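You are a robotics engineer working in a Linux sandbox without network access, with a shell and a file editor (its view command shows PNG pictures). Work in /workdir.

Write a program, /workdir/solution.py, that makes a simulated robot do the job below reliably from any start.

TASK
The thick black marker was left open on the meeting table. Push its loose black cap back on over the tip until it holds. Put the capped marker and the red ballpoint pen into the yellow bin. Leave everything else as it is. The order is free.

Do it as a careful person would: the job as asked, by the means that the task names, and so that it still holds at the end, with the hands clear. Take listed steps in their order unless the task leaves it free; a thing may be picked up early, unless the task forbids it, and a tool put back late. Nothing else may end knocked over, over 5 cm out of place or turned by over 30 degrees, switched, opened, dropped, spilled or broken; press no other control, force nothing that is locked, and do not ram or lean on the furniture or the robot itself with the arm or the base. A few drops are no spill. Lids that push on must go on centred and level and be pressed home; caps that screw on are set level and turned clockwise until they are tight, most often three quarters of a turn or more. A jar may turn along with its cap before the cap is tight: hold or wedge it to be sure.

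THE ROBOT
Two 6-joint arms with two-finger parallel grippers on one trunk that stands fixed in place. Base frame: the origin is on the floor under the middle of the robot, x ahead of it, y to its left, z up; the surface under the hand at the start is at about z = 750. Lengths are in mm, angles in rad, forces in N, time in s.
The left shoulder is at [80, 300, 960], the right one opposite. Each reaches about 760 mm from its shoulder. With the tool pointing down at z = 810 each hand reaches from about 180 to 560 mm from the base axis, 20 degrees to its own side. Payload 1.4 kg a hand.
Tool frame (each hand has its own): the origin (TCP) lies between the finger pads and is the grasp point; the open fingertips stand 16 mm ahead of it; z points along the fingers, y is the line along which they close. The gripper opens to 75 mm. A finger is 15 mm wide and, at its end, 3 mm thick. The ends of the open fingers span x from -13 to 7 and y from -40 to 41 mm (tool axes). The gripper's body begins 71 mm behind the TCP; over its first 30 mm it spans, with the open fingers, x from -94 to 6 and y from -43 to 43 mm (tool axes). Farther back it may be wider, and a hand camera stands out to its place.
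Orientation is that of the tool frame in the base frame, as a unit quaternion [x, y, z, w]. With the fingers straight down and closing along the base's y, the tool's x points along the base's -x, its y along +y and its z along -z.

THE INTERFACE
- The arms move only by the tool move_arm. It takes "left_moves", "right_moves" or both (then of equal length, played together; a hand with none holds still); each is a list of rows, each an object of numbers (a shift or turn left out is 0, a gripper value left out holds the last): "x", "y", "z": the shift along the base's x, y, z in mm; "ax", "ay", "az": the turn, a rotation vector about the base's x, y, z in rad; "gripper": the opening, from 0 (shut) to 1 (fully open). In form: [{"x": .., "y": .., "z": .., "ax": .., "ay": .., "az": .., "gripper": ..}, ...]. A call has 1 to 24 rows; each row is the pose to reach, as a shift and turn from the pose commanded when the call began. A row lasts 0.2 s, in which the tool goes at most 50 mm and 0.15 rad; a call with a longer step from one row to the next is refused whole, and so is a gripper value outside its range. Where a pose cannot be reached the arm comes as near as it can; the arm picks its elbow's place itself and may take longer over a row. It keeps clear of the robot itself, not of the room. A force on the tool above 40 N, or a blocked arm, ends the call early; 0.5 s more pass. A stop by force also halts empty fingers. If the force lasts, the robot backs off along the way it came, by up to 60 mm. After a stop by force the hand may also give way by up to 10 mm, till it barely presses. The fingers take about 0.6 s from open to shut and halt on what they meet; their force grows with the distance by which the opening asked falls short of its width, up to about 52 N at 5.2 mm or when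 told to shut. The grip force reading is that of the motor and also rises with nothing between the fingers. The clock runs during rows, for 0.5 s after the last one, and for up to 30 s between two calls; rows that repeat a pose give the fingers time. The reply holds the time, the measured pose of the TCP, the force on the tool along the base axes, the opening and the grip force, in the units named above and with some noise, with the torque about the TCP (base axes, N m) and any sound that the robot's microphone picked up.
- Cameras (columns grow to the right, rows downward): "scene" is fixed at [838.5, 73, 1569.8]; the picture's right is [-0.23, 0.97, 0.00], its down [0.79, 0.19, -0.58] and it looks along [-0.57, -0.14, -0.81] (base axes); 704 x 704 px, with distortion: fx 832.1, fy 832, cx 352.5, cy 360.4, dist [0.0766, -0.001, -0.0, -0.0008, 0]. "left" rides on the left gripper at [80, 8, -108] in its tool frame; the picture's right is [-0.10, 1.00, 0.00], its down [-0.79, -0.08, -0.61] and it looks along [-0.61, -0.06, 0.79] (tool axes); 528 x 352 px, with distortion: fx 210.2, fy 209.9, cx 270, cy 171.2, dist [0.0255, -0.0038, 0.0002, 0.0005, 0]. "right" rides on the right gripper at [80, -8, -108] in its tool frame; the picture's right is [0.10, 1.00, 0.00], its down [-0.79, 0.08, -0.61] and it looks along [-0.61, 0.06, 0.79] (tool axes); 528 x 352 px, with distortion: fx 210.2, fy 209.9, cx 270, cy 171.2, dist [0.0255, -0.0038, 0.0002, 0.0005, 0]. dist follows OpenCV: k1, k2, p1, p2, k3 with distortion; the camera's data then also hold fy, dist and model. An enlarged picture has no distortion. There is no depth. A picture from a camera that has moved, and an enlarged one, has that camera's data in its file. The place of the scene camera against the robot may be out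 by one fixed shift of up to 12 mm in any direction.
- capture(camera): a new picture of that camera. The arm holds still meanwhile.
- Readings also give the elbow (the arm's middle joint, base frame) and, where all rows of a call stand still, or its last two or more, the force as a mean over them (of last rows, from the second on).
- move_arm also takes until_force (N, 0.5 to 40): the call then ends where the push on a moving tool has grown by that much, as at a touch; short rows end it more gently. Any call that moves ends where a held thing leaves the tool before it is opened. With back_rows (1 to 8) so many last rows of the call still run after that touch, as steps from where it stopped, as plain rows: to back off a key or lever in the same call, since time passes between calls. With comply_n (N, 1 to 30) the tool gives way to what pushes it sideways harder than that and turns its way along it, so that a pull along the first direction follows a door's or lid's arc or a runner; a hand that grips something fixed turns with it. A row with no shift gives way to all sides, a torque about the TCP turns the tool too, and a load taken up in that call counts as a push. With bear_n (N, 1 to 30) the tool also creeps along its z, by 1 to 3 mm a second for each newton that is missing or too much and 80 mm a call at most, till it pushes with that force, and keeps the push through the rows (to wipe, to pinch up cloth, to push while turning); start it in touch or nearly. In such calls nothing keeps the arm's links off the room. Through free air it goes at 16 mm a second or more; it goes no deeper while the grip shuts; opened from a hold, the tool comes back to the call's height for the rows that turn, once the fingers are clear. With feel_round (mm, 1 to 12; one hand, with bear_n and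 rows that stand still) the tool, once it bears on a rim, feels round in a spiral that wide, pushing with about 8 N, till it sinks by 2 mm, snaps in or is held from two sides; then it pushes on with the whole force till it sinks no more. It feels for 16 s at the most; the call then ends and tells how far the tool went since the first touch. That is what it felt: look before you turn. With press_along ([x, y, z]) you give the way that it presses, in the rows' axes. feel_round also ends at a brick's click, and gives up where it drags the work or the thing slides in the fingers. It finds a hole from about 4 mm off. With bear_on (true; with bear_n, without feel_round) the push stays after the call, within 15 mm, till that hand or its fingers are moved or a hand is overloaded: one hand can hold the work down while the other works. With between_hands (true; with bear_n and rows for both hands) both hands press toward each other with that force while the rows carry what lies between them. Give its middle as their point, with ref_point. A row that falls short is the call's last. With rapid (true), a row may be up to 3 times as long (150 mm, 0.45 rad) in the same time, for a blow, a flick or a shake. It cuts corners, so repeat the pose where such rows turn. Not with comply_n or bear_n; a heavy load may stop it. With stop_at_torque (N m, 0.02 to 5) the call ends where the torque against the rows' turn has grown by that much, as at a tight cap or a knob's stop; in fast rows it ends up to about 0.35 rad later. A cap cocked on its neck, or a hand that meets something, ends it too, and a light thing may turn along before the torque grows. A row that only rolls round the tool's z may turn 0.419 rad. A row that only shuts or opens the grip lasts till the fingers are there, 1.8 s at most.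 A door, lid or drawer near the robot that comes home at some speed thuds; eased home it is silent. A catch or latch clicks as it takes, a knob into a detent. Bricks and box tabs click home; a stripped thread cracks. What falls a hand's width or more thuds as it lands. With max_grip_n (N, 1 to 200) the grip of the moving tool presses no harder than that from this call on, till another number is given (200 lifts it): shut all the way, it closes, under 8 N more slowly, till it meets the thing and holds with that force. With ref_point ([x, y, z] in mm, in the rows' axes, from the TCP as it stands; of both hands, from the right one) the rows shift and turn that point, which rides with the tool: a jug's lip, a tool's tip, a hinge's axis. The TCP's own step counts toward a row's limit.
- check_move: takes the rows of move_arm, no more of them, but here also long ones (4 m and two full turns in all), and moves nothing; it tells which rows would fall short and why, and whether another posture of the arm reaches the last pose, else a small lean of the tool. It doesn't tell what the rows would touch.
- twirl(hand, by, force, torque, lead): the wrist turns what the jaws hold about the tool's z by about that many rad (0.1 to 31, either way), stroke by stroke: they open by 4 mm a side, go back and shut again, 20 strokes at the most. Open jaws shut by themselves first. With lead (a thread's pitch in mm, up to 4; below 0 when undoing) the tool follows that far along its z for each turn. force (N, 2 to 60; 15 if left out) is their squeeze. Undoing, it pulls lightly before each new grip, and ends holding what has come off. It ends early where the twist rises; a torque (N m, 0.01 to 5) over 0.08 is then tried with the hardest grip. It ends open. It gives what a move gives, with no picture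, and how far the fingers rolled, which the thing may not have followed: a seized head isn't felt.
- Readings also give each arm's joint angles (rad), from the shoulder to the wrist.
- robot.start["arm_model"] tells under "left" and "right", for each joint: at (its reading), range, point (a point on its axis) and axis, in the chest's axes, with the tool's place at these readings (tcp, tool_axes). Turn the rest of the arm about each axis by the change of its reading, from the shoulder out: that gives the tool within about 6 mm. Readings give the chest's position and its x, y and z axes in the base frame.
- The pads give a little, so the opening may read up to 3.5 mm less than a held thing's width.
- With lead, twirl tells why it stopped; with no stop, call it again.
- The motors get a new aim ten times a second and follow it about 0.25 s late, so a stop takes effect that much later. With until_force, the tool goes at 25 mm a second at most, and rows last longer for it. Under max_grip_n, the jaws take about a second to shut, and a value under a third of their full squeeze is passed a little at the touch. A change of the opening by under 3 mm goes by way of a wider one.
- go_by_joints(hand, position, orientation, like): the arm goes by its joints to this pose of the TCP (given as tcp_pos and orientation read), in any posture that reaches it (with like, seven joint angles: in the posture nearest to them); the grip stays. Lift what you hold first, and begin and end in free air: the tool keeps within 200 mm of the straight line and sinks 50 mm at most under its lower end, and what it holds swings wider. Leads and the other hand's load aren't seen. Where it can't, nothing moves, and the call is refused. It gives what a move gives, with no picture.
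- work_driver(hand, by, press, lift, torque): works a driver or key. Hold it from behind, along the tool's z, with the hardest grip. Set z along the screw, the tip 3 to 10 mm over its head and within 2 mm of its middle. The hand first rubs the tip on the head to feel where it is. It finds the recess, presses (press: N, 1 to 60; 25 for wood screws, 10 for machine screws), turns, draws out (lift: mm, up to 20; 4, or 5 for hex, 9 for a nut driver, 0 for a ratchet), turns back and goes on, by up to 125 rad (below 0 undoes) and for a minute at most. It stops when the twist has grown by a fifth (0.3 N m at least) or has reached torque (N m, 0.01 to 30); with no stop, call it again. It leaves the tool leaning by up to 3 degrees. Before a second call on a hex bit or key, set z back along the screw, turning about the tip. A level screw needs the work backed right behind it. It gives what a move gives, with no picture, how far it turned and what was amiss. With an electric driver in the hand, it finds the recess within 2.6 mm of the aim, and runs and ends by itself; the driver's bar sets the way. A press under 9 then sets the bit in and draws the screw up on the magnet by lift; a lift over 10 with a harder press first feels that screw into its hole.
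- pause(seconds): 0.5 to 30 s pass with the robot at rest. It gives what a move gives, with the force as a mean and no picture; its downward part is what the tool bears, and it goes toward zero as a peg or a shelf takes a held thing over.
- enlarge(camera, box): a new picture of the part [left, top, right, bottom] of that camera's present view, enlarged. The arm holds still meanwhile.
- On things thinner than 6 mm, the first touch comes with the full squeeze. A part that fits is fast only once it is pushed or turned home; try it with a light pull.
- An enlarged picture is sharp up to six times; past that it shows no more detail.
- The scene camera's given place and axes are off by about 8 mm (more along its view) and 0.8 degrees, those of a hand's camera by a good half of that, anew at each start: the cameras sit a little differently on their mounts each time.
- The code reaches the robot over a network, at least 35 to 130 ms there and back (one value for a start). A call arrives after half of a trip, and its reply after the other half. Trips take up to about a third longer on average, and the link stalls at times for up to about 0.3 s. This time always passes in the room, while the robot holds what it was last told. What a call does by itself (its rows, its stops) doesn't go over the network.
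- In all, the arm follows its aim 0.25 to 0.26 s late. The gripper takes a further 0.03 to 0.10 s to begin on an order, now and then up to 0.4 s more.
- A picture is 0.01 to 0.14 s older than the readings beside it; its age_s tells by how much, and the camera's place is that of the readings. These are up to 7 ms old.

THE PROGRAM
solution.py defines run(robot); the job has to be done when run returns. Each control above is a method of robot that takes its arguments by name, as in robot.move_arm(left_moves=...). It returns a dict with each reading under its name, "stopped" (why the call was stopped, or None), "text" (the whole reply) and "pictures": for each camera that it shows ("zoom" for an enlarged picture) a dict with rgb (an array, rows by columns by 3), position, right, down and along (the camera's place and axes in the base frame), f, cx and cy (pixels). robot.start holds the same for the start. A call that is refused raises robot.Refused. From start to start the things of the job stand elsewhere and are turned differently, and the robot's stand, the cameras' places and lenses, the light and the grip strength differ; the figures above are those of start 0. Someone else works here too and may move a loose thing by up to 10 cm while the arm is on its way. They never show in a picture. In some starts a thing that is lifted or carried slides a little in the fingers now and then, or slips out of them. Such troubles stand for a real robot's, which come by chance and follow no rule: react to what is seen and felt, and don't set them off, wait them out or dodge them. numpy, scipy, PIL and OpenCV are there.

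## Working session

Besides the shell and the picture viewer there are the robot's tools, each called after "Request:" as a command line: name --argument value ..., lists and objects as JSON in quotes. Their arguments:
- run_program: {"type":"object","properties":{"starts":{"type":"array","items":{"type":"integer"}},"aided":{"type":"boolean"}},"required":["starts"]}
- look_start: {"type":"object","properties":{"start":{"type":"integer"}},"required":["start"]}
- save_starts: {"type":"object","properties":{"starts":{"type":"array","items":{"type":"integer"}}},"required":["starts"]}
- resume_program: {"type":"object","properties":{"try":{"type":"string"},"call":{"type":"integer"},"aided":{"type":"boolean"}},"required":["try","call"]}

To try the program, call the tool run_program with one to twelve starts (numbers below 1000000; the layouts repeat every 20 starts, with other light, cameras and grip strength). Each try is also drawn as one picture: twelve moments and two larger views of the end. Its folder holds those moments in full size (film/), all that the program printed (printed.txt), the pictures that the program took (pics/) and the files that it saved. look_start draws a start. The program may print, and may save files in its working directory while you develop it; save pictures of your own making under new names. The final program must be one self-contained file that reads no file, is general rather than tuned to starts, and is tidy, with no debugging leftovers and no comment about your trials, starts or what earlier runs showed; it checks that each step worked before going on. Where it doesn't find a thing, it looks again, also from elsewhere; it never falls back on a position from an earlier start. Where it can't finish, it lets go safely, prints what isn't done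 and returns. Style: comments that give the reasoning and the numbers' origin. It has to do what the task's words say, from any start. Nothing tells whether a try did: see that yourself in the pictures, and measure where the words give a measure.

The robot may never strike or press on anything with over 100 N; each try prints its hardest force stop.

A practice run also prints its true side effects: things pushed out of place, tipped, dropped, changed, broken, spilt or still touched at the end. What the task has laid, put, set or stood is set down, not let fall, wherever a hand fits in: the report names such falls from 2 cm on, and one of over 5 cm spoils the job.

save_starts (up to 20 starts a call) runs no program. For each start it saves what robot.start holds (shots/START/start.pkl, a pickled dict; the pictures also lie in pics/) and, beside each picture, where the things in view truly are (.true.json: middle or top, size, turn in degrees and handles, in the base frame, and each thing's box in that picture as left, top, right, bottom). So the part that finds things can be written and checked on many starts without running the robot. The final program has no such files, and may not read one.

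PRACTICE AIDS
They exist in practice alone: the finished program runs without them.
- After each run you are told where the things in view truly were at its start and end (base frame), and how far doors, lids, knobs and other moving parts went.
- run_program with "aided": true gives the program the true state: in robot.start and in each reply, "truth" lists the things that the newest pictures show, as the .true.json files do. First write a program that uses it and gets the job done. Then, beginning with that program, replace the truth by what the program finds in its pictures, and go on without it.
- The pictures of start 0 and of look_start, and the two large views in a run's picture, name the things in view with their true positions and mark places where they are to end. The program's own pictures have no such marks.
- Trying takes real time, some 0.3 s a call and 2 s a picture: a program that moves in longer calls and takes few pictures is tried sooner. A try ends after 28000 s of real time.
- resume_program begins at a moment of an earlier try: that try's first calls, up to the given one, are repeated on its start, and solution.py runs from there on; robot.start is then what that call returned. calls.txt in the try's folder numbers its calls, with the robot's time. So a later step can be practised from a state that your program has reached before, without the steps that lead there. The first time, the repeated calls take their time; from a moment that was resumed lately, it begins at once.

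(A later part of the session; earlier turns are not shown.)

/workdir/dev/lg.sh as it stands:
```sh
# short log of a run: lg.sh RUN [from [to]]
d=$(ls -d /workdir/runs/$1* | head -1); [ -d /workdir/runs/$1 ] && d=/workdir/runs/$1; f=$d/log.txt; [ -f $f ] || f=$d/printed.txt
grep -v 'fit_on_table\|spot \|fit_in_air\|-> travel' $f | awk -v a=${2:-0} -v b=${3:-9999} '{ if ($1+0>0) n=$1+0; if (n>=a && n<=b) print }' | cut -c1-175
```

Request:
run_program --starts '[15,1,7,10,11,17,0,3,16,18]' --aided true

```text
start 15: the program ran to its end; ended at 273 s after 172 calls; force stops 0; side effects: yellow bin was pushed out of place; picture: runs/028_start15/film.png
truly, at the start (base frame, mm): permanent marker middle [319.0, 102.0, 758.0], turned -97.0 degrees; parts bin middle [546.0, -59.0, 805.0], turned 23.0 degrees; ballpoint pen middle [374.0, -237.0, 755.0], turned -70.0 degrees; red pen button middle [308.0, -262.0, 755.0], slid to -0.0 (shut 0.0, open 5.0); pencil middle [460.0, 169.0, 754.0], turned -85.0 degrees; marker cap middle [301.0, -100.0, 771.0], turned -90.0 degrees; ballpoint pen middle [570.0, 595.0, 755.0], turned 169.0 degrees; cable box lid middle [706.0, -100.0, 748.0], turned to -0.0 degrees (shut 0.0, open 105.0); clear pen button middle [584.0, 665.0, 755.0], slid to -0.0 (shut 0.0, open 5.0); ballpoint pen middle [657.0, 618.0, 755.0], turned 26.0 degrees
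truly, at the end (base frame, mm): permanent marker middle [465.0, -128.0, 765.0], turned 112.0 degrees; parts bin middle [466.0, -79.0, 805.0], turned 22.0 degrees; ballpoint pen middle [489.0, -87.0, 761.0], turned -76.0 degrees; marker cap middle [415.0, -149.0, 764.0], turned 112.0 degrees; pencil middle [460.0, 169.0, 754.0], turned -85.0 degrees; red pen button middle [421.0, -105.0, 761.0], slid to -0.0 (shut 0.0, open 5.0); cable box lid middle [706.0, -100.0, 748.0], turned to -0.0 degrees (shut 0.0, open 105.0)
truly, parts that move: red pen button slides from 0 (shut) to 5 (open) mm: -0 at the start, -0 to -0 on the way, -0 at the end; cable box lid turns from 0 (shut) to 105 (open) degrees: -0 at the start, -0 to -0 on the way, -0 at the end; clear pen button slides from 0 (shut) to 5 (open) mm: -0 at the start, -0 to -0 on the way, -0 at the end; white pen button slides from 0 (shut) to 5 (open) mm: -0 at the start, -0 to -0 on the way, -0 at the end
7 DRAG [-79. -19.   0.] [ 33.  68.  27. 130.]
16 DRAGGED [466.0, -80.0, 805.0] 23.0 [ 31.  69.  26. 132.]
17 Setback: the bin has been moved.

start 1: the program ran to its end; ended at 36 s after 16 calls; force stops 0; side effects: yellow bin was pushed out of place; picture: runs/028_start1/film.png
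truly, at the start (base frame, mm): permanent marker middle [369.0, 152.0, 758.0], turned -97.0 degrees; parts bin middle [601.0, -35.0, 805.0], turned 9.0 degrees; ballpoint pen middle [424.0, -187.0, 755.0], turned -70.0 degrees; red pen button middle [358.0, -212.0, 755.0], slid to -0.0 (shut 0.0, open 5.0); pencil middle [510.0, 219.0, 754.0], turned -85.0 degrees; marker cap middle [351.0, -50.0, 771.0], turned -90.0 degrees; ballpoint pen middle [620.0, 645.0, 755.0], turned 169.0 degrees
truly, at the end (base frame, mm): permanent marker middle [369.0, 152.0, 758.0], turned -97.0 degrees; parts bin middle [504.0, 3.0, 805.0], turned 8.0 degrees; ballpoint pen middle [424.0, -187.0, 755.0], turned -70.0 degrees; marker cap middle [351.0, -50.0, 771.0], turned -90.0 degrees; pencil middle [510.0, 219.0, 754.0], turned -85.0 degrees; red pen button middle [358.0, -212.0, 755.0], slid to -0.0 (shut 0.0, open 5.0); cable box lid middle [756.0, -50.0, 748.0], turned to -0.0 degrees (shut 0.0, open 105.0); ballpoint pen middle [620.0, 645.0, 755.0], turned 169.0 degrees
truly, parts that move: red pen button slides from 0 (shut) to 5 (open) mm: -0 at the start, -0 to -0 on the way, -0 at the end; cable box lid turns from 0 (shut) to 105 (open) degrees: -0 at the start, -0 to -0 on the way, -0 at the end
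7 DRAG [-90. -18.   0.] [ 29.  71.  20. 179.]
Traceback (most recent call last):
  File "solution.py", line 1933, in run
    try: globals().get("_experiment", _run)(_Rec(robot))
         ~~~~~~~~~~~~~~~~~~~~~~~~~~~~~~~~~~^^^^^^^^^^^^^
  File "solution.py", line 1968, in _experiment
    job.send(hand, [hand.pose.shifted(80 * Z)], 10)
    ~~~~~~~~^^^^^^^^^^^^^^^^^^^^^^^^^^^^^^^^^^^^^^^
  File "solution.py", line 917, in send
    raise Setback(f"the {hand.name} arm does not get where it is sent")
<run_path>.Setback: the right arm does not get where it is sent

start 7: the program ran to its end; ended at 343 s after 191 calls; force stops 0; side effects: none; picture: runs/028_start7/film.png
truly, at the start (base frame, mm): permanent marker middle [369.0, 152.0, 758.0], turned -97.0 degrees; parts bin middle [542.0, -11.0, 805.0], turned 0.0 degrees; ballpoint pen middle [424.0, -187.0, 755.0], turned -70.0 degrees; red pen button middle [358.0, -212.0, 755.0], slid to -0.0 (shut 0.0, open 5.0); pencil middle [510.0, 219.0, 754.0], turned -85.0 degrees; marker cap middle [351.0, -50.0, 771.0], turned -90.0 degrees; ballpoint pen middle [620.0, 645.0, 755.0], turned 169.0 degrees
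truly, at the end (base frame, mm): permanent marker middle [560.0, -21.0, 765.0], turned -78.0 degrees; parts bin middle [554.0, 7.0, 805.0], turned 2.0 degrees; ballpoint pen middle [559.0, 46.0, 761.0], turned -98.0 degrees; pencil middle [510.0, 219.0, 754.0], turned -85.0 degrees; red pen button middle [489.0, 55.0, 761.0], slid to -0.0 (shut 0.0, open 5.0); marker cap middle [613.0, -11.0, 764.0], turned -78.0 degrees
truly, parts that move: red pen button slides from 0 (shut) to 5 (open) mm: -0 at the start, -0 to -0 on the way, -0 at the end; cable box lid turns from 0 (shut) to 105 (open) degrees: -0 at the start, -0 to -0 on the way, -0 at the end
5 DRAG [-40. -45.   0.] [ 22.  58.  22. 183.]
14 DRAGGED [552.0, 4.0, 805.0] 3.0 [ 75.  26.  79. 130.]
15 Setback: the bin has been moved.

start 10: the program ran to its end; ended at 333 s after 190 calls; force stops 0; side effects: yellow bin was pushed out of place; picture: runs/028_start10/film.png
truly, at the start (base frame, mm): permanent marker middle [369.0, 202.0, 758.0], turned -97.0 degrees; parts bin middle [557.0, -6.0, 805.0], turned -4.0 degrees; ballpoint pen middle [424.0, -137.0, 755.0], turned -70.0 degrees; pencil middle [510.0, 269.0, 754.0], turned -85.0 degrees; red pen button middle [358.0, -162.0, 755.0], slid to -0.0 (shut 0.0, open 5.0); marker cap middle [351.0, 0.0, 771.0], turned -90.0 degrees
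truly, at the end (base frame, mm): permanent marker middle [491.0, -9.0, 765.0], turned -95.0 degrees; parts bin middle [501.0, 8.0, 805.0], turned -4.0 degrees; ballpoint pen middle [508.0, 29.0, 763.0], turned 89.0 degrees; pencil middle [510.0, 269.0, 754.0], turned -85.0 degrees; red pen button middle [437.0, 29.0, 761.0], slid to -0.0 (shut 0.0, open 5.0); marker cap middle [546.0, -13.0, 765.0], turned 85.0 degrees
truly, parts that move: red pen button slides from 0 (shut) to 5 (open) mm: -0 at the start, -0 to -0 on the way, -0 at the end; cable box lid turns from 0 (shut) to 105 (open) degrees: -0 at the start, -0 to -0 on the way, -0 at the end
7 DRAG [-50.  13.   0.] [ 26.  37.  36. 163.]
16 DRAGGED [501.0, 6.0, 805.0] -4.0 [ 20.  38.  34. 165.]
17 Setback: the bin has been moved.
106 Setback: the hand has no room at the cap.

start 11: the program ran to its end; ended at 378 s after 216 calls; force stops 0; side effects: yellow bin was pushed out of place; picture: runs/028_start11/film.png
truly, at the start (base frame, mm): permanent marker middle [319.0, 102.0, 758.0], turned -97.0 degrees; parts bin middle [532.0, -18.0, 805.0], turned -9.0 degrees; ballpoint pen middle [374.0, -237.0, 755.0], turned -70.0 degrees; red pen button middle [308.0, -262.0, 755.0], slid to -0.0 (shut 0.0, open 5.0); pencil middle [460.0, 169.0, 754.0], turned -85.0 degrees; marker cap middle [301.0, -100.0, 771.0], turned -90.0 degrees; ballpoint pen middle [570.0, 595.0, 755.0], turned 169.0 degrees; cable box lid middle [706.0, -100.0, 748.0], turned to -0.0 degrees (shut 0.0, open 105.0); clear pen button middle [584.0, 665.0, 755.0], slid to -0.0 (shut 0.0, open 5.0); ballpoint pen middle [657.0, 618.0, 755.0], turned 26.0 degrees
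truly, at the end (base frame, mm): permanent marker middle [467.0, -115.0, 765.0], turned 82.0 degrees; parts bin middle [473.0, -83.0, 805.0], turned -10.0 degrees; ballpoint pen middle [477.0, -53.0, 761.0], turned -99.0 degrees; pencil middle [460.0, 169.0, 754.0], turned -85.0 degrees; marker cap middle [521.0, -124.0, 764.0], turned -98.0 degrees; red pen button middle [408.0, -42.0, 761.0], slid to -0.0 (shut 0.0, open 5.0); cable box lid middle [706.0, -100.0, 748.0], turned to -0.0 degrees (shut 0.0, open 105.0)
truly, parts that move: red pen button slides from 0 (shut) to 5 (open) mm: -0 at the start, -0 to -0 on the way, -0 at the end; cable box lid turns from 0 (shut) to 105 (open) degrees: -0 at the start, -0 to -0 on the way, -0 at the end; clear pen button slides from 0 (shut) to 5 (open) mm: -0 at the start, -0 to -0 on the way, -0 at the end
5 DRAG [-64. -66.   0.] [ 34.  23.  46. 144.]
14 DRAGGED [473.0, -83.0, 805.0] -9.0 [ 38.  24.  48. 142.]
15 Setback: the bin has been moved.

start 17: the program ran to its end; ended at 309 s after 163 calls; force stops 0; side effects: yellow bin was pushed out of place; picture: runs/028_start17/film.png
truly, at the start (base frame, mm): permanent marker middle [319.0, 202.0, 758.0], turned -97.0 degrees; parts bin middle [509.0, 26.0, 805.0], turned -174.0 degrees; ballpoint pen middle [374.0, -137.0, 755.0], turned -70.0 degrees; pencil middle [460.0, 269.0, 754.0], turned -85.0 degrees; red pen button middle [308.0, -162.0, 755.0], slid to -0.0 (shut 0.0, open 5.0); marker cap middle [301.0, 0.0, 771.0], turned -90.0 degrees; usb charger middle [704.0, 55.0, 685.0], turned -90.0 degrees; cable box lid middle [706.0, 0.0, 748.0], turned to -0.0 degrees (shut 0.0, open 105.0)
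truly, at the end (base frame, mm): permanent marker middle [323.0, 238.0, 759.0], turned 96.0 degrees; parts bin middle [465.0, 1.0, 805.0], turned -173.0 degrees; ballpoint pen middle [476.0, -24.0, 761.0], turned -89.0 degrees; pencil middle [460.0, 269.0, 754.0], turned -85.0 degrees; marker cap middle [301.0, 0.0, 771.0], turned -90.0 degrees; usb charger middle [704.0, 55.0, 685.0], turned -90.0 degrees; cable box lid middle [706.0, 0.0, 748.0], turned to -0.0 degrees (shut 0.0, open 105.0)
truly, parts that move: red pen button slides from 0 (shut) to 5 (open) mm: -0 at the start, -0 to -0 on the way, -0 at the end; cable box lid turns from 0 (shut) to 105 (open) degrees: -0 at the start, -0 to -0 on the way, -0 at the end; white pen button slides from 0 (shut) to 5 (open) mm: -0 at the start, -0 to -0 on the way, -0 at the end
5 DRAG [-55. -26.   0.] [ 24.  62.  26. 181.]
14 DRAGGED [461.0, -5.0, 805.0] -173.0 [ 31.  70.  20. 185.]
15 Setback: the bin has been moved.
129 Setback: the hand has no room at the cap.
133 Setback: the hand has no room at the cap.
137 Setback: the hand has no room at the cap.
141 Setback: the hand has no room at the cap.
142 Setback: no hand can get at the cap.
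143 Setback: no hand can get at the cap.
144 Setback: no hand can get at the cap.
145 Setback: no hand can get at the cap.
146 Setback: no hand can get at the cap.
147 Setback: no hand can get at the cap.
148 Setback: no hand can get at the cap.
149 Setback: no hand can get at the cap.
150 Setback: no hand can get at the cap.
151 Setback: no hand can get at the cap.
152 Setback: no hand can get at the cap.
163 Not done: the cap is not on the marker.

start 0: the program ran to its end; ended at 36 s after 16 calls; force stops 0; side effects: yellow bin was pushed out of place; picture: runs/028_start0/film.png
truly, at the start (base frame, mm): permanent marker middle [369.0, 152.0, 758.0], turned -97.0 degrees; parts bin middle [564.0, 4.0, 805.0], turned -98.0 degrees; ballpoint pen middle [424.0, -187.0, 755.0], turned -70.0 degrees; red pen button middle [358.0, -212.0, 755.0], slid to -0.0 (shut 0.0, open 5.0); pencil middle [510.0, 219.0, 754.0], turned -85.0 degrees; marker cap middle [351.0, -50.0, 771.0], turned -90.0 degrees; ballpoint pen middle [620.0, 645.0, 755.0], turned 169.0 degrees
truly, at the end (base frame, mm): permanent marker middle [366.0, 163.0, 758.0], turned -117.0 degrees; parts bin middle [409.0, 0.0, 805.0], turned -80.0 degrees; ballpoint pen middle [424.0, -187.0, 755.0], turned -70.0 degrees; red pen button middle [358.0, -212.0, 755.0], slid to -0.0 (shut 0.0, open 5.0); marker cap middle [330.0, -50.0, 771.0], turned -82.0 degrees; pencil middle [510.0, 219.0, 754.0], turned -85.0 degrees; cable box lid middle [756.0, -50.0, 748.0], turned to -0.0 degrees (shut 0.0, open 105.0)
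truly, parts that move: red pen button slides from 0 (shut) to 5 (open) mm: -0 at the start, -0 to -0 on the way, -0 at the end; cable box lid turns from 0 (shut) to 105 (open) degrees: -0 at the start, -0 to -0 on the way, -0 at the end
7 DRAG [-65.  29.   0.] [46. 21. 78. 46.]
Traceback (most recent call last):
  File "solution.py", line 1933, in run
    try: globals().get("_experiment", _run)(_Rec(robot))
         ~~~~~~~~~~~~~~~~~~~~~~~~~~~~~~~~~~^^^^^^^^^^^^^
  File "solution.py", line 1968, in _experiment
    job.send(hand, [hand.pose.shifted(80 * Z)], 10)
    ~~~~~~~~^^^^^^^^^^^^^^^^^^^^^^^^^^^^^^^^^^^^^^^
  File "solution.py", line 917, in send
    raise Setback(f"the {hand.name} arm does not get where it is sent")
<run_path>.Setback: the left arm does not get where it is sent

start 3: the program ran to its end; ended at 366 s after 205 calls; force stops 0; side effects: yellow bin was pushed out of place; picture: runs/028_start3/film.png
truly, at the start (base frame, mm): permanent marker middle [369.0, 102.0, 758.0], turned -97.0 degrees; parts bin middle [617.0, -105.0, 805.0], turned 4.0 degrees; ballpoint pen middle [424.0, -237.0, 755.0], turned -70.0 degrees; red pen button middle [358.0, -262.0, 755.0], slid to -0.0 (shut 0.0, open 5.0); pencil middle [510.0, 169.0, 754.0], turned -85.0 degrees; marker cap middle [351.0, -100.0, 771.0], turned -90.0 degrees; ballpoint pen middle [620.0, 595.0, 755.0], turned 169.0 degrees; cable box lid middle [756.0, -100.0, 748.0], turned to -0.0 degrees (shut 0.0, open 105.0)
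truly, at the end (base frame, mm): permanent marker middle [503.0, -53.0, 765.0], turned -86.0 degrees; parts bin middle [509.0, -61.0, 805.0], turned 4.0 degrees; ballpoint pen middle [515.0, -20.0, 761.0], turned -85.0 degrees; pencil middle [510.0, 169.0, 754.0], turned -85.0 degrees; red pen button middle [445.0, -27.0, 761.0], slid to -0.0 (shut 0.0, open 5.0); marker cap middle [557.0, -48.0, 764.0], turned -86.0 degrees; ballpoint pen middle [620.0, 595.0, 755.0], turned 169.0 degrees; cable box lid middle [756.0, -100.0, 748.0], turned to -0.0 degrees (shut 0.0, open 105.0)
truly, parts that move: red pen button slides from 0 (shut) to 5 (open) mm: -0 at the start, -0 to -0 on the way, -0 at the end; cable box lid turns from 0 (shut) to 105 (open) degrees: -0 at the start, -0 to -0 on the way, -0 at the end; white pen button slides from 0 (shut) to 5 (open) mm: -0 at the start, -0 to -0 on the way, -0 at the end
7 Setback: the bin has been moved.
14 DRAG [-52.  19.   0.] [ 35.  20.  66. 143.]
23 DRAGGED [505.0, -61.0, 805.0] 3.0 [ 27.  18.  66. 142.]
24 Setback: the bin has been moved.

start 16: the program ran to its end; ended at 357 s after 206 calls; force stops 0; side effects: none; picture: runs/028_start16/film.png
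truly, at the start (base frame, mm): permanent marker middle [419.0, 102.0, 758.0], turned -97.0 degrees; parts bin middle [576.0, -56.0, 805.0], turned -85.0 degrees; ballpoint pen middle [474.0, -237.0, 755.0], turned -70.0 degrees; red pen button middle [408.0, -262.0, 755.0], slid to -0.0 (shut 0.0, open 5.0); marker cap middle [401.0, -100.0, 771.0], turned -90.0 degrees; pencil middle [560.0, 169.0, 754.0], turned -85.0 degrees; ballpoint pen middle [670.0, 595.0, 755.0], turned 169.0 degrees
truly, at the end (base frame, mm): permanent marker middle [590.0, -3.0, 765.0], turned 7.0 degrees; parts bin middle [561.0, -11.0, 805.0], turned -85.0 degrees; ballpoint pen middle [613.0, -10.0, 761.0], turned -179.0 degrees; pencil middle [558.0, 179.0, 754.0], turned -85.0 degrees; marker cap middle [596.0, -57.0, 766.0], turned 7.0 degrees; red pen button middle [610.0, 61.0, 761.0], slid to -0.0 (shut 0.0, open 5.0)
truly, parts that move: red pen button slides from 0 (shut) to 5 (open) mm: -0 at the start, -0 to -0 on the way, -0 at the end; cable box lid turns from 0 (shut) to 105 (open) degrees: -0 at the start, -0 to -0 on the way, -0 at the end
7 DRAG [-17.  50.   0.] [77. 20. 89. 51.]
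16 DRAGGED [561.0, -11.0, 805.0] -85.0 [78. 21. 83. 55.]
17 Setback: the bin has been moved.

start 18: the program ran to its end; ended at 418 s after 221 calls; force stops 0; side effects: yellow bin was pushed out of place; picture: runs/028_start18/film.png
truly, at the start (base frame, mm): permanent marker middle [319.0, 102.0, 758.0], turned -97.0 degrees; parts bin middle [558.0, -50.0, 805.0], turned 8.0 degrees; ballpoint pen middle [374.0, -237.0, 755.0], turned -70.0 degrees; red pen button middle [308.0, -262.0, 755.0], slid to -0.0 (shut 0.0, open 5.0); pencil middle [460.0, 169.0, 754.0], turned -85.0 degrees; marker cap middle [301.0, -100.0, 771.0], turned -90.0 degrees; ballpoint pen middle [570.0, 595.0, 755.0], turned 169.0 degrees; cable box lid middle [706.0, -100.0, 748.0], turned to -0.0 degrees (shut 0.0, open 105.0); ballpoint pen middle [657.0, 618.0, 755.0], turned 26.0 degrees; clear pen button middle [584.0, 665.0, 755.0], slid to -0.0 (shut 0.0, open 5.0)
truly, at the end (base frame, mm): permanent marker middle [464.0, -96.0, 765.0], turned 96.0 degrees; parts bin middle [462.0, -62.0, 805.0], turned 7.0 degrees; ballpoint pen middle [462.0, -26.0, 761.0], turned -83.0 degrees; pencil middle [460.0, 169.0, 754.0], turned -85.0 degrees; marker cap middle [518.0, -89.0, 764.0], turned -84.0 degrees; red pen button middle [392.0, -36.0, 761.0], slid to -0.0 (shut 0.0, open 5.0); cable box lid middle [706.0, -100.0, 748.0], turned to -0.0 degrees (shut 0.0, open 105.0)
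truly, parts that move: red pen button slides from 0 (shut) to 5 (open) mm: -0 at the start, -0 to -0 on the way, -0 at the end; cable box lid turns from 0 (shut) to 105 (open) degrees: -0 at the start, -0 to -0 on the way, -0 at the end; clear pen button slides from 0 (shut) to 5 (open) mm: -0 at the start, -0 to -0 on the way, -0 at the end
7 DRAG [-97. -12.   0.] [ 34.  29.  62. 140.]
16 DRAGGED [463.0, -63.0, 805.0] 8.0 [ 37.  30.  61. 141.]
17 Setback: the bin has been moved.
```

```bash
cd /workdir && bash dev/lg.sh 028_start17 14 145 | grep -v -E "grip|shut|touch" | cut -c1-175 | head -110
```

```text
 14   30.5 DRAGGED [461.0, -5.0, 805.0] -173.0 [ 31.  70.  20. 185.]
 14   30.5 recover
 14   30.5 put_away pen
 14   30.5 find pen
 15   30.5 Setback: the bin has been moved.
 15   30.5 recover
 15   30.5 find_bin
 16   30.5 overlook [447.  -8. 809.] 190.0
 18   36.1   -> measure_bin True [465.3 -2.9 758.1] hd-173 el0 tilt [ 1.7 -1.1  0. ] TRUE [461.0, -5.0, 805.0] yaw -173.0 tilt 0
 20   41.7   -> find_bin [465.3 -2.9 758.1] hd-173 el0 TRUE [461.0, -5.0, 805.0] yaw -173.0 tilt 0
 20   41.7 put_away pen
 20   41.7 find pen
 22   41.7 overlook [ 374. -136.  755.]
 25   45.9   -> confirm True [381.7 -132.2 752.5] hd18 el0 TRUE [374.0, -137.0, 755.0] yaw -70.0 tilt 90
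 25   45.9 pick pen right grasp [-29.9 0.0 34.4] hd180 el35 lim 20
 29   58.5   -> track 0.87 [374.7 -127.0 760.3] hd18 el0 TRUE [374.0, -137.0, 755.0] yaw -70.0 tilt 90
 31   60.8   -> track 0.87 [371.6 -126.0 763.3] hd18 el0 TRUE [374.0, -137.0, 755.0] yaw -70.0 tilt 90
 37   69.2   -> check_grasp right True grasp [-28.7 -1.9 35.8] hd-179 el31 held [372.7 -126.8 820.9] hd17 el3 TRUE [372.0, -138.0, 810.0] yaw 122.0 tilt 91
 37   69.2 put_away pen
 37   69.2    place_in_bin right [-11.1 30.5 12.4] hd170 el0 room 20.4
 40   75.9   -> check_grasp right True grasp [-28.9 -1.8 35.9] hd-179 el31 held [402.3 -10.0 901.7] hd-2 el0 TRUE [405.0, -23.0, 896.0] yaw -107.0 tilt 92
 41   75.9   -> measure_bin True [453.5 8.7 753.1] hd-173 el0 tilt [ 4.  -2.5  0. ] TRUE [461.0, -5.0, 805.0] yaw -173.0 tilt 0
 45   84.5 let_go right [-79.  22. 135.]
 50   91.7   -> let_go [356.0 14.9 917.3] hd178 lean34
 50   91.7 put_away pen
 50   91.7 find pen
 50   91.7 overlook [474. -15. 750.]
 54   99.5   -> confirm True [467.8 -24.4 755.0] hd0 el0 TRUE [476.0, -24.0, 761.0] yaw -89.0 tilt 90
 54   99.5 put_cap_on
 54   99.5 find marker
 57  104.5 overlook [315. 212. 758.]
 60  107.2   -> confirm True [314.4 201.2 758.3] hd-67 el0 TRUE [319.0, 202.0, 758.0] yaw -97.0 tilt 90
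 60  107.2 pick marker left grasp [-2.0 0.0 7.6] hd180 el0 lim 99
 63  112.2   -> track 0.87 [322.6 202.6 755.1] hd-66 el0 TRUE [319.0, 202.0, 758.0] yaw -97.0 tilt 90
 65  114.4   -> track 0.78 [323.3 201.4 752.3] hd-66 el0 TRUE [319.0, 202.0, 758.0] yaw -97.0 tilt 90
 71  126.3   -> check_grasp left True grasp [1.2 -0.0 11.0] hd-179 el4 held [321.8 202.7 807.1] hd-66 el-4 TRUE [318.0, 201.0, 809.0] yaw -153.0 tilt 90
 71  126.3 lay_down left .
 74  128.3   -> check_grasp left True grasp [1.3 0.0 10.6] hd-179 el4 held [321.0 241.1 813.7] hd-80 el0 TRUE [318.0, 239.0, 817.0] yaw -130.0 tilt 86
 78  134.2 let_go left [ 0.  0. 55.]
 81  138.0   -> let_go [329.7 235.9 824.7] hd99 lean5
 81  138.0 put_cap_on
 81  138.0 find marker
 82  138.0   -> confirm True [305.2 230.8 755.8] hd-79 el0 TRUE [304.0, 232.0, 759.0] yaw 12.0 tilt 90
 82  138.0 pick marker left grasp [-15.6 -0.0 4.3] hd0 el22 lim 99
 87  153.4   -> track 0.92 [301.1 230.4 748.9] hd-78 el0 TRUE [304.0, 232.0, 759.0] yaw 12.0 tilt 90
 89  155.2   -> track 0.94 [302.8 230.0 746.9] hd-78 el0 TRUE [304.0, 232.0, 759.0] yaw 12.0 tilt 90
 95  164.9   -> check_grasp left True grasp [-17.3 -0.3 7.6] hd0 el24 held [303.5 228.7 803.4] hd-78 el-1 TRUE [303.0, 231.0, 815.0] yaw -2.0 tilt 90
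 95  164.9 put_cap_on
 95  164.9 find cap
 98  170.4 overlook [ 664. -113.  771.]
102  178.4   -> confirm False None TRUE [301.0, 0.0, 771.0] yaw -90.0 tilt 0
102  178.4 overlook [665. 144. 771.]
108  194.2   -> confirm False None TRUE [301.0, 0.0, 771.0] yaw -90.0 tilt 0
109  194.2   -> confirm False None TRUE [301.0, 0.0, 771.0] yaw -90.0 tilt 0
109  194.2 overlook [663. 103. 759.]
114  211.8   -> confirm False None TRUE [301.0, 0.0, 771.0] yaw -90.0 tilt 0
115  211.8   -> confirm False None TRUE [301.0, 0.0, 771.0] yaw -90.0 tilt 0
115  211.8 overlook [ 659. -103.  771.]
121  229.1   -> confirm False None TRUE [301.0, 0.0, 771.0] yaw -90.0 tilt 0
121  229.1 overlook [350.   0. 750.]
125  237.8   -> confirm True [298.1 15.8 767.0] hd0 el-90 TRUE [301.0, 0.0, 771.0] yaw -90.0 tilt 0
125  237.8 pick cap right grasp [-2.0 0.0 13.5] hd0 el90 lim 99
129  246.8   -> track 0.98 [281.1 18.9 761.6] hd0 el-90 TRUE [301.0, 0.0, 771.0] yaw -90.0 tilt 0
129  246.8 Setback: the hand has no room at the cap.
129  246.8 recover
129  246.8 put_cap_on
129  246.8 find cap
130  246.8   -> confirm True [279.9 18.8 761.3] hd0 el-90 TRUE [301.0, 0.0, 771.0] yaw -90.0 tilt 0
130  246.8 pick cap right grasp [-2.0 0.0 13.5] hd0 el70 lim 99
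133  252.6   -> track 0.91 [299.4 34.2 767.0] hd0 el-90 TRUE [301.0, 0.0, 771.0] yaw -90.0 tilt 0
133  252.6 Setback: the hand has no room at the cap.
133  252.6 recover
133  252.6 put_cap_on
133  252.6 find cap
134  252.6   -> confirm True [298.7 32.1 768.3] hd0 el-90 TRUE [301.0, 0.0, 771.0] yaw -90.0 tilt 0
134  252.6 pick cap right grasp [-2.0 0.0 13.5] hd0 el90 lim 99
137  259.4   -> track 0.98 [282.0 15.6 764.3] hd0 el-90 TRUE [301.0, 0.0, 771.0] yaw -90.0 tilt 0
137  259.4 Setback: the hand has no room at the cap.
137  259.4 recover
137  259.4 put_cap_on
137  259.4 find cap
138  259.4   -> confirm True [279.4 14.8 762.8] hd0 el-90 TRUE [301.0, 0.0, 771.0] yaw -90.0 tilt 0
138  259.4 pick cap right grasp [-2.0 0.0 13.5] hd0 el70 lim 99
141  265.9   -> track 0.86 [303.4 29.2 768.4] hd0 el-90 TRUE [301.0, 0.0, 771.0] yaw -90.0 tilt 0
141  265.9 Setback: the hand has no room at the cap.
141  265.9 recover
141  265.9 put_cap_on
141  265.9 find cap
142  265.9   -> confirm True [302.2 27.7 769.6] hd0 el-90 TRUE [301.0, 0.0, 771.0] yaw -90.0 tilt 0
142  265.9 Setback: no hand can get at the cap.
142  265.9 recover
142  265.9 put_cap_on
142  265.9 find cap
143  265.9   -> confirm True [302.2 28.0 769.6] hd0 el-90 TRUE [301.0, 0.0, 771.0] yaw -90.0 tilt 0
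143  265.9 Setback: no hand can get at the cap.
143  265.9 recover
143  265.9 put_cap_on
143  265.9 find cap
144  265.9   -> confirm True [302.3 28.5 769.8] hd0 el-90 TRUE [301.0, 0.0, 771.0] yaw -90.0 tilt 0
144  265.9 Setback: no hand can get at the cap.
144  265.9 recover
144  265.9 put_cap_on
144  265.9 find cap
145  265.9   -> confirm True [302.2 28.4 770.1] hd0 el-90 TRUE [301.0, 0.0, 771.0] yaw -90.0 tilt 0
145  265.9 Setback: no hand can get at the cap.
145  265.9 recover
145  265.9 put_cap_on
145  265.9 find cap
```

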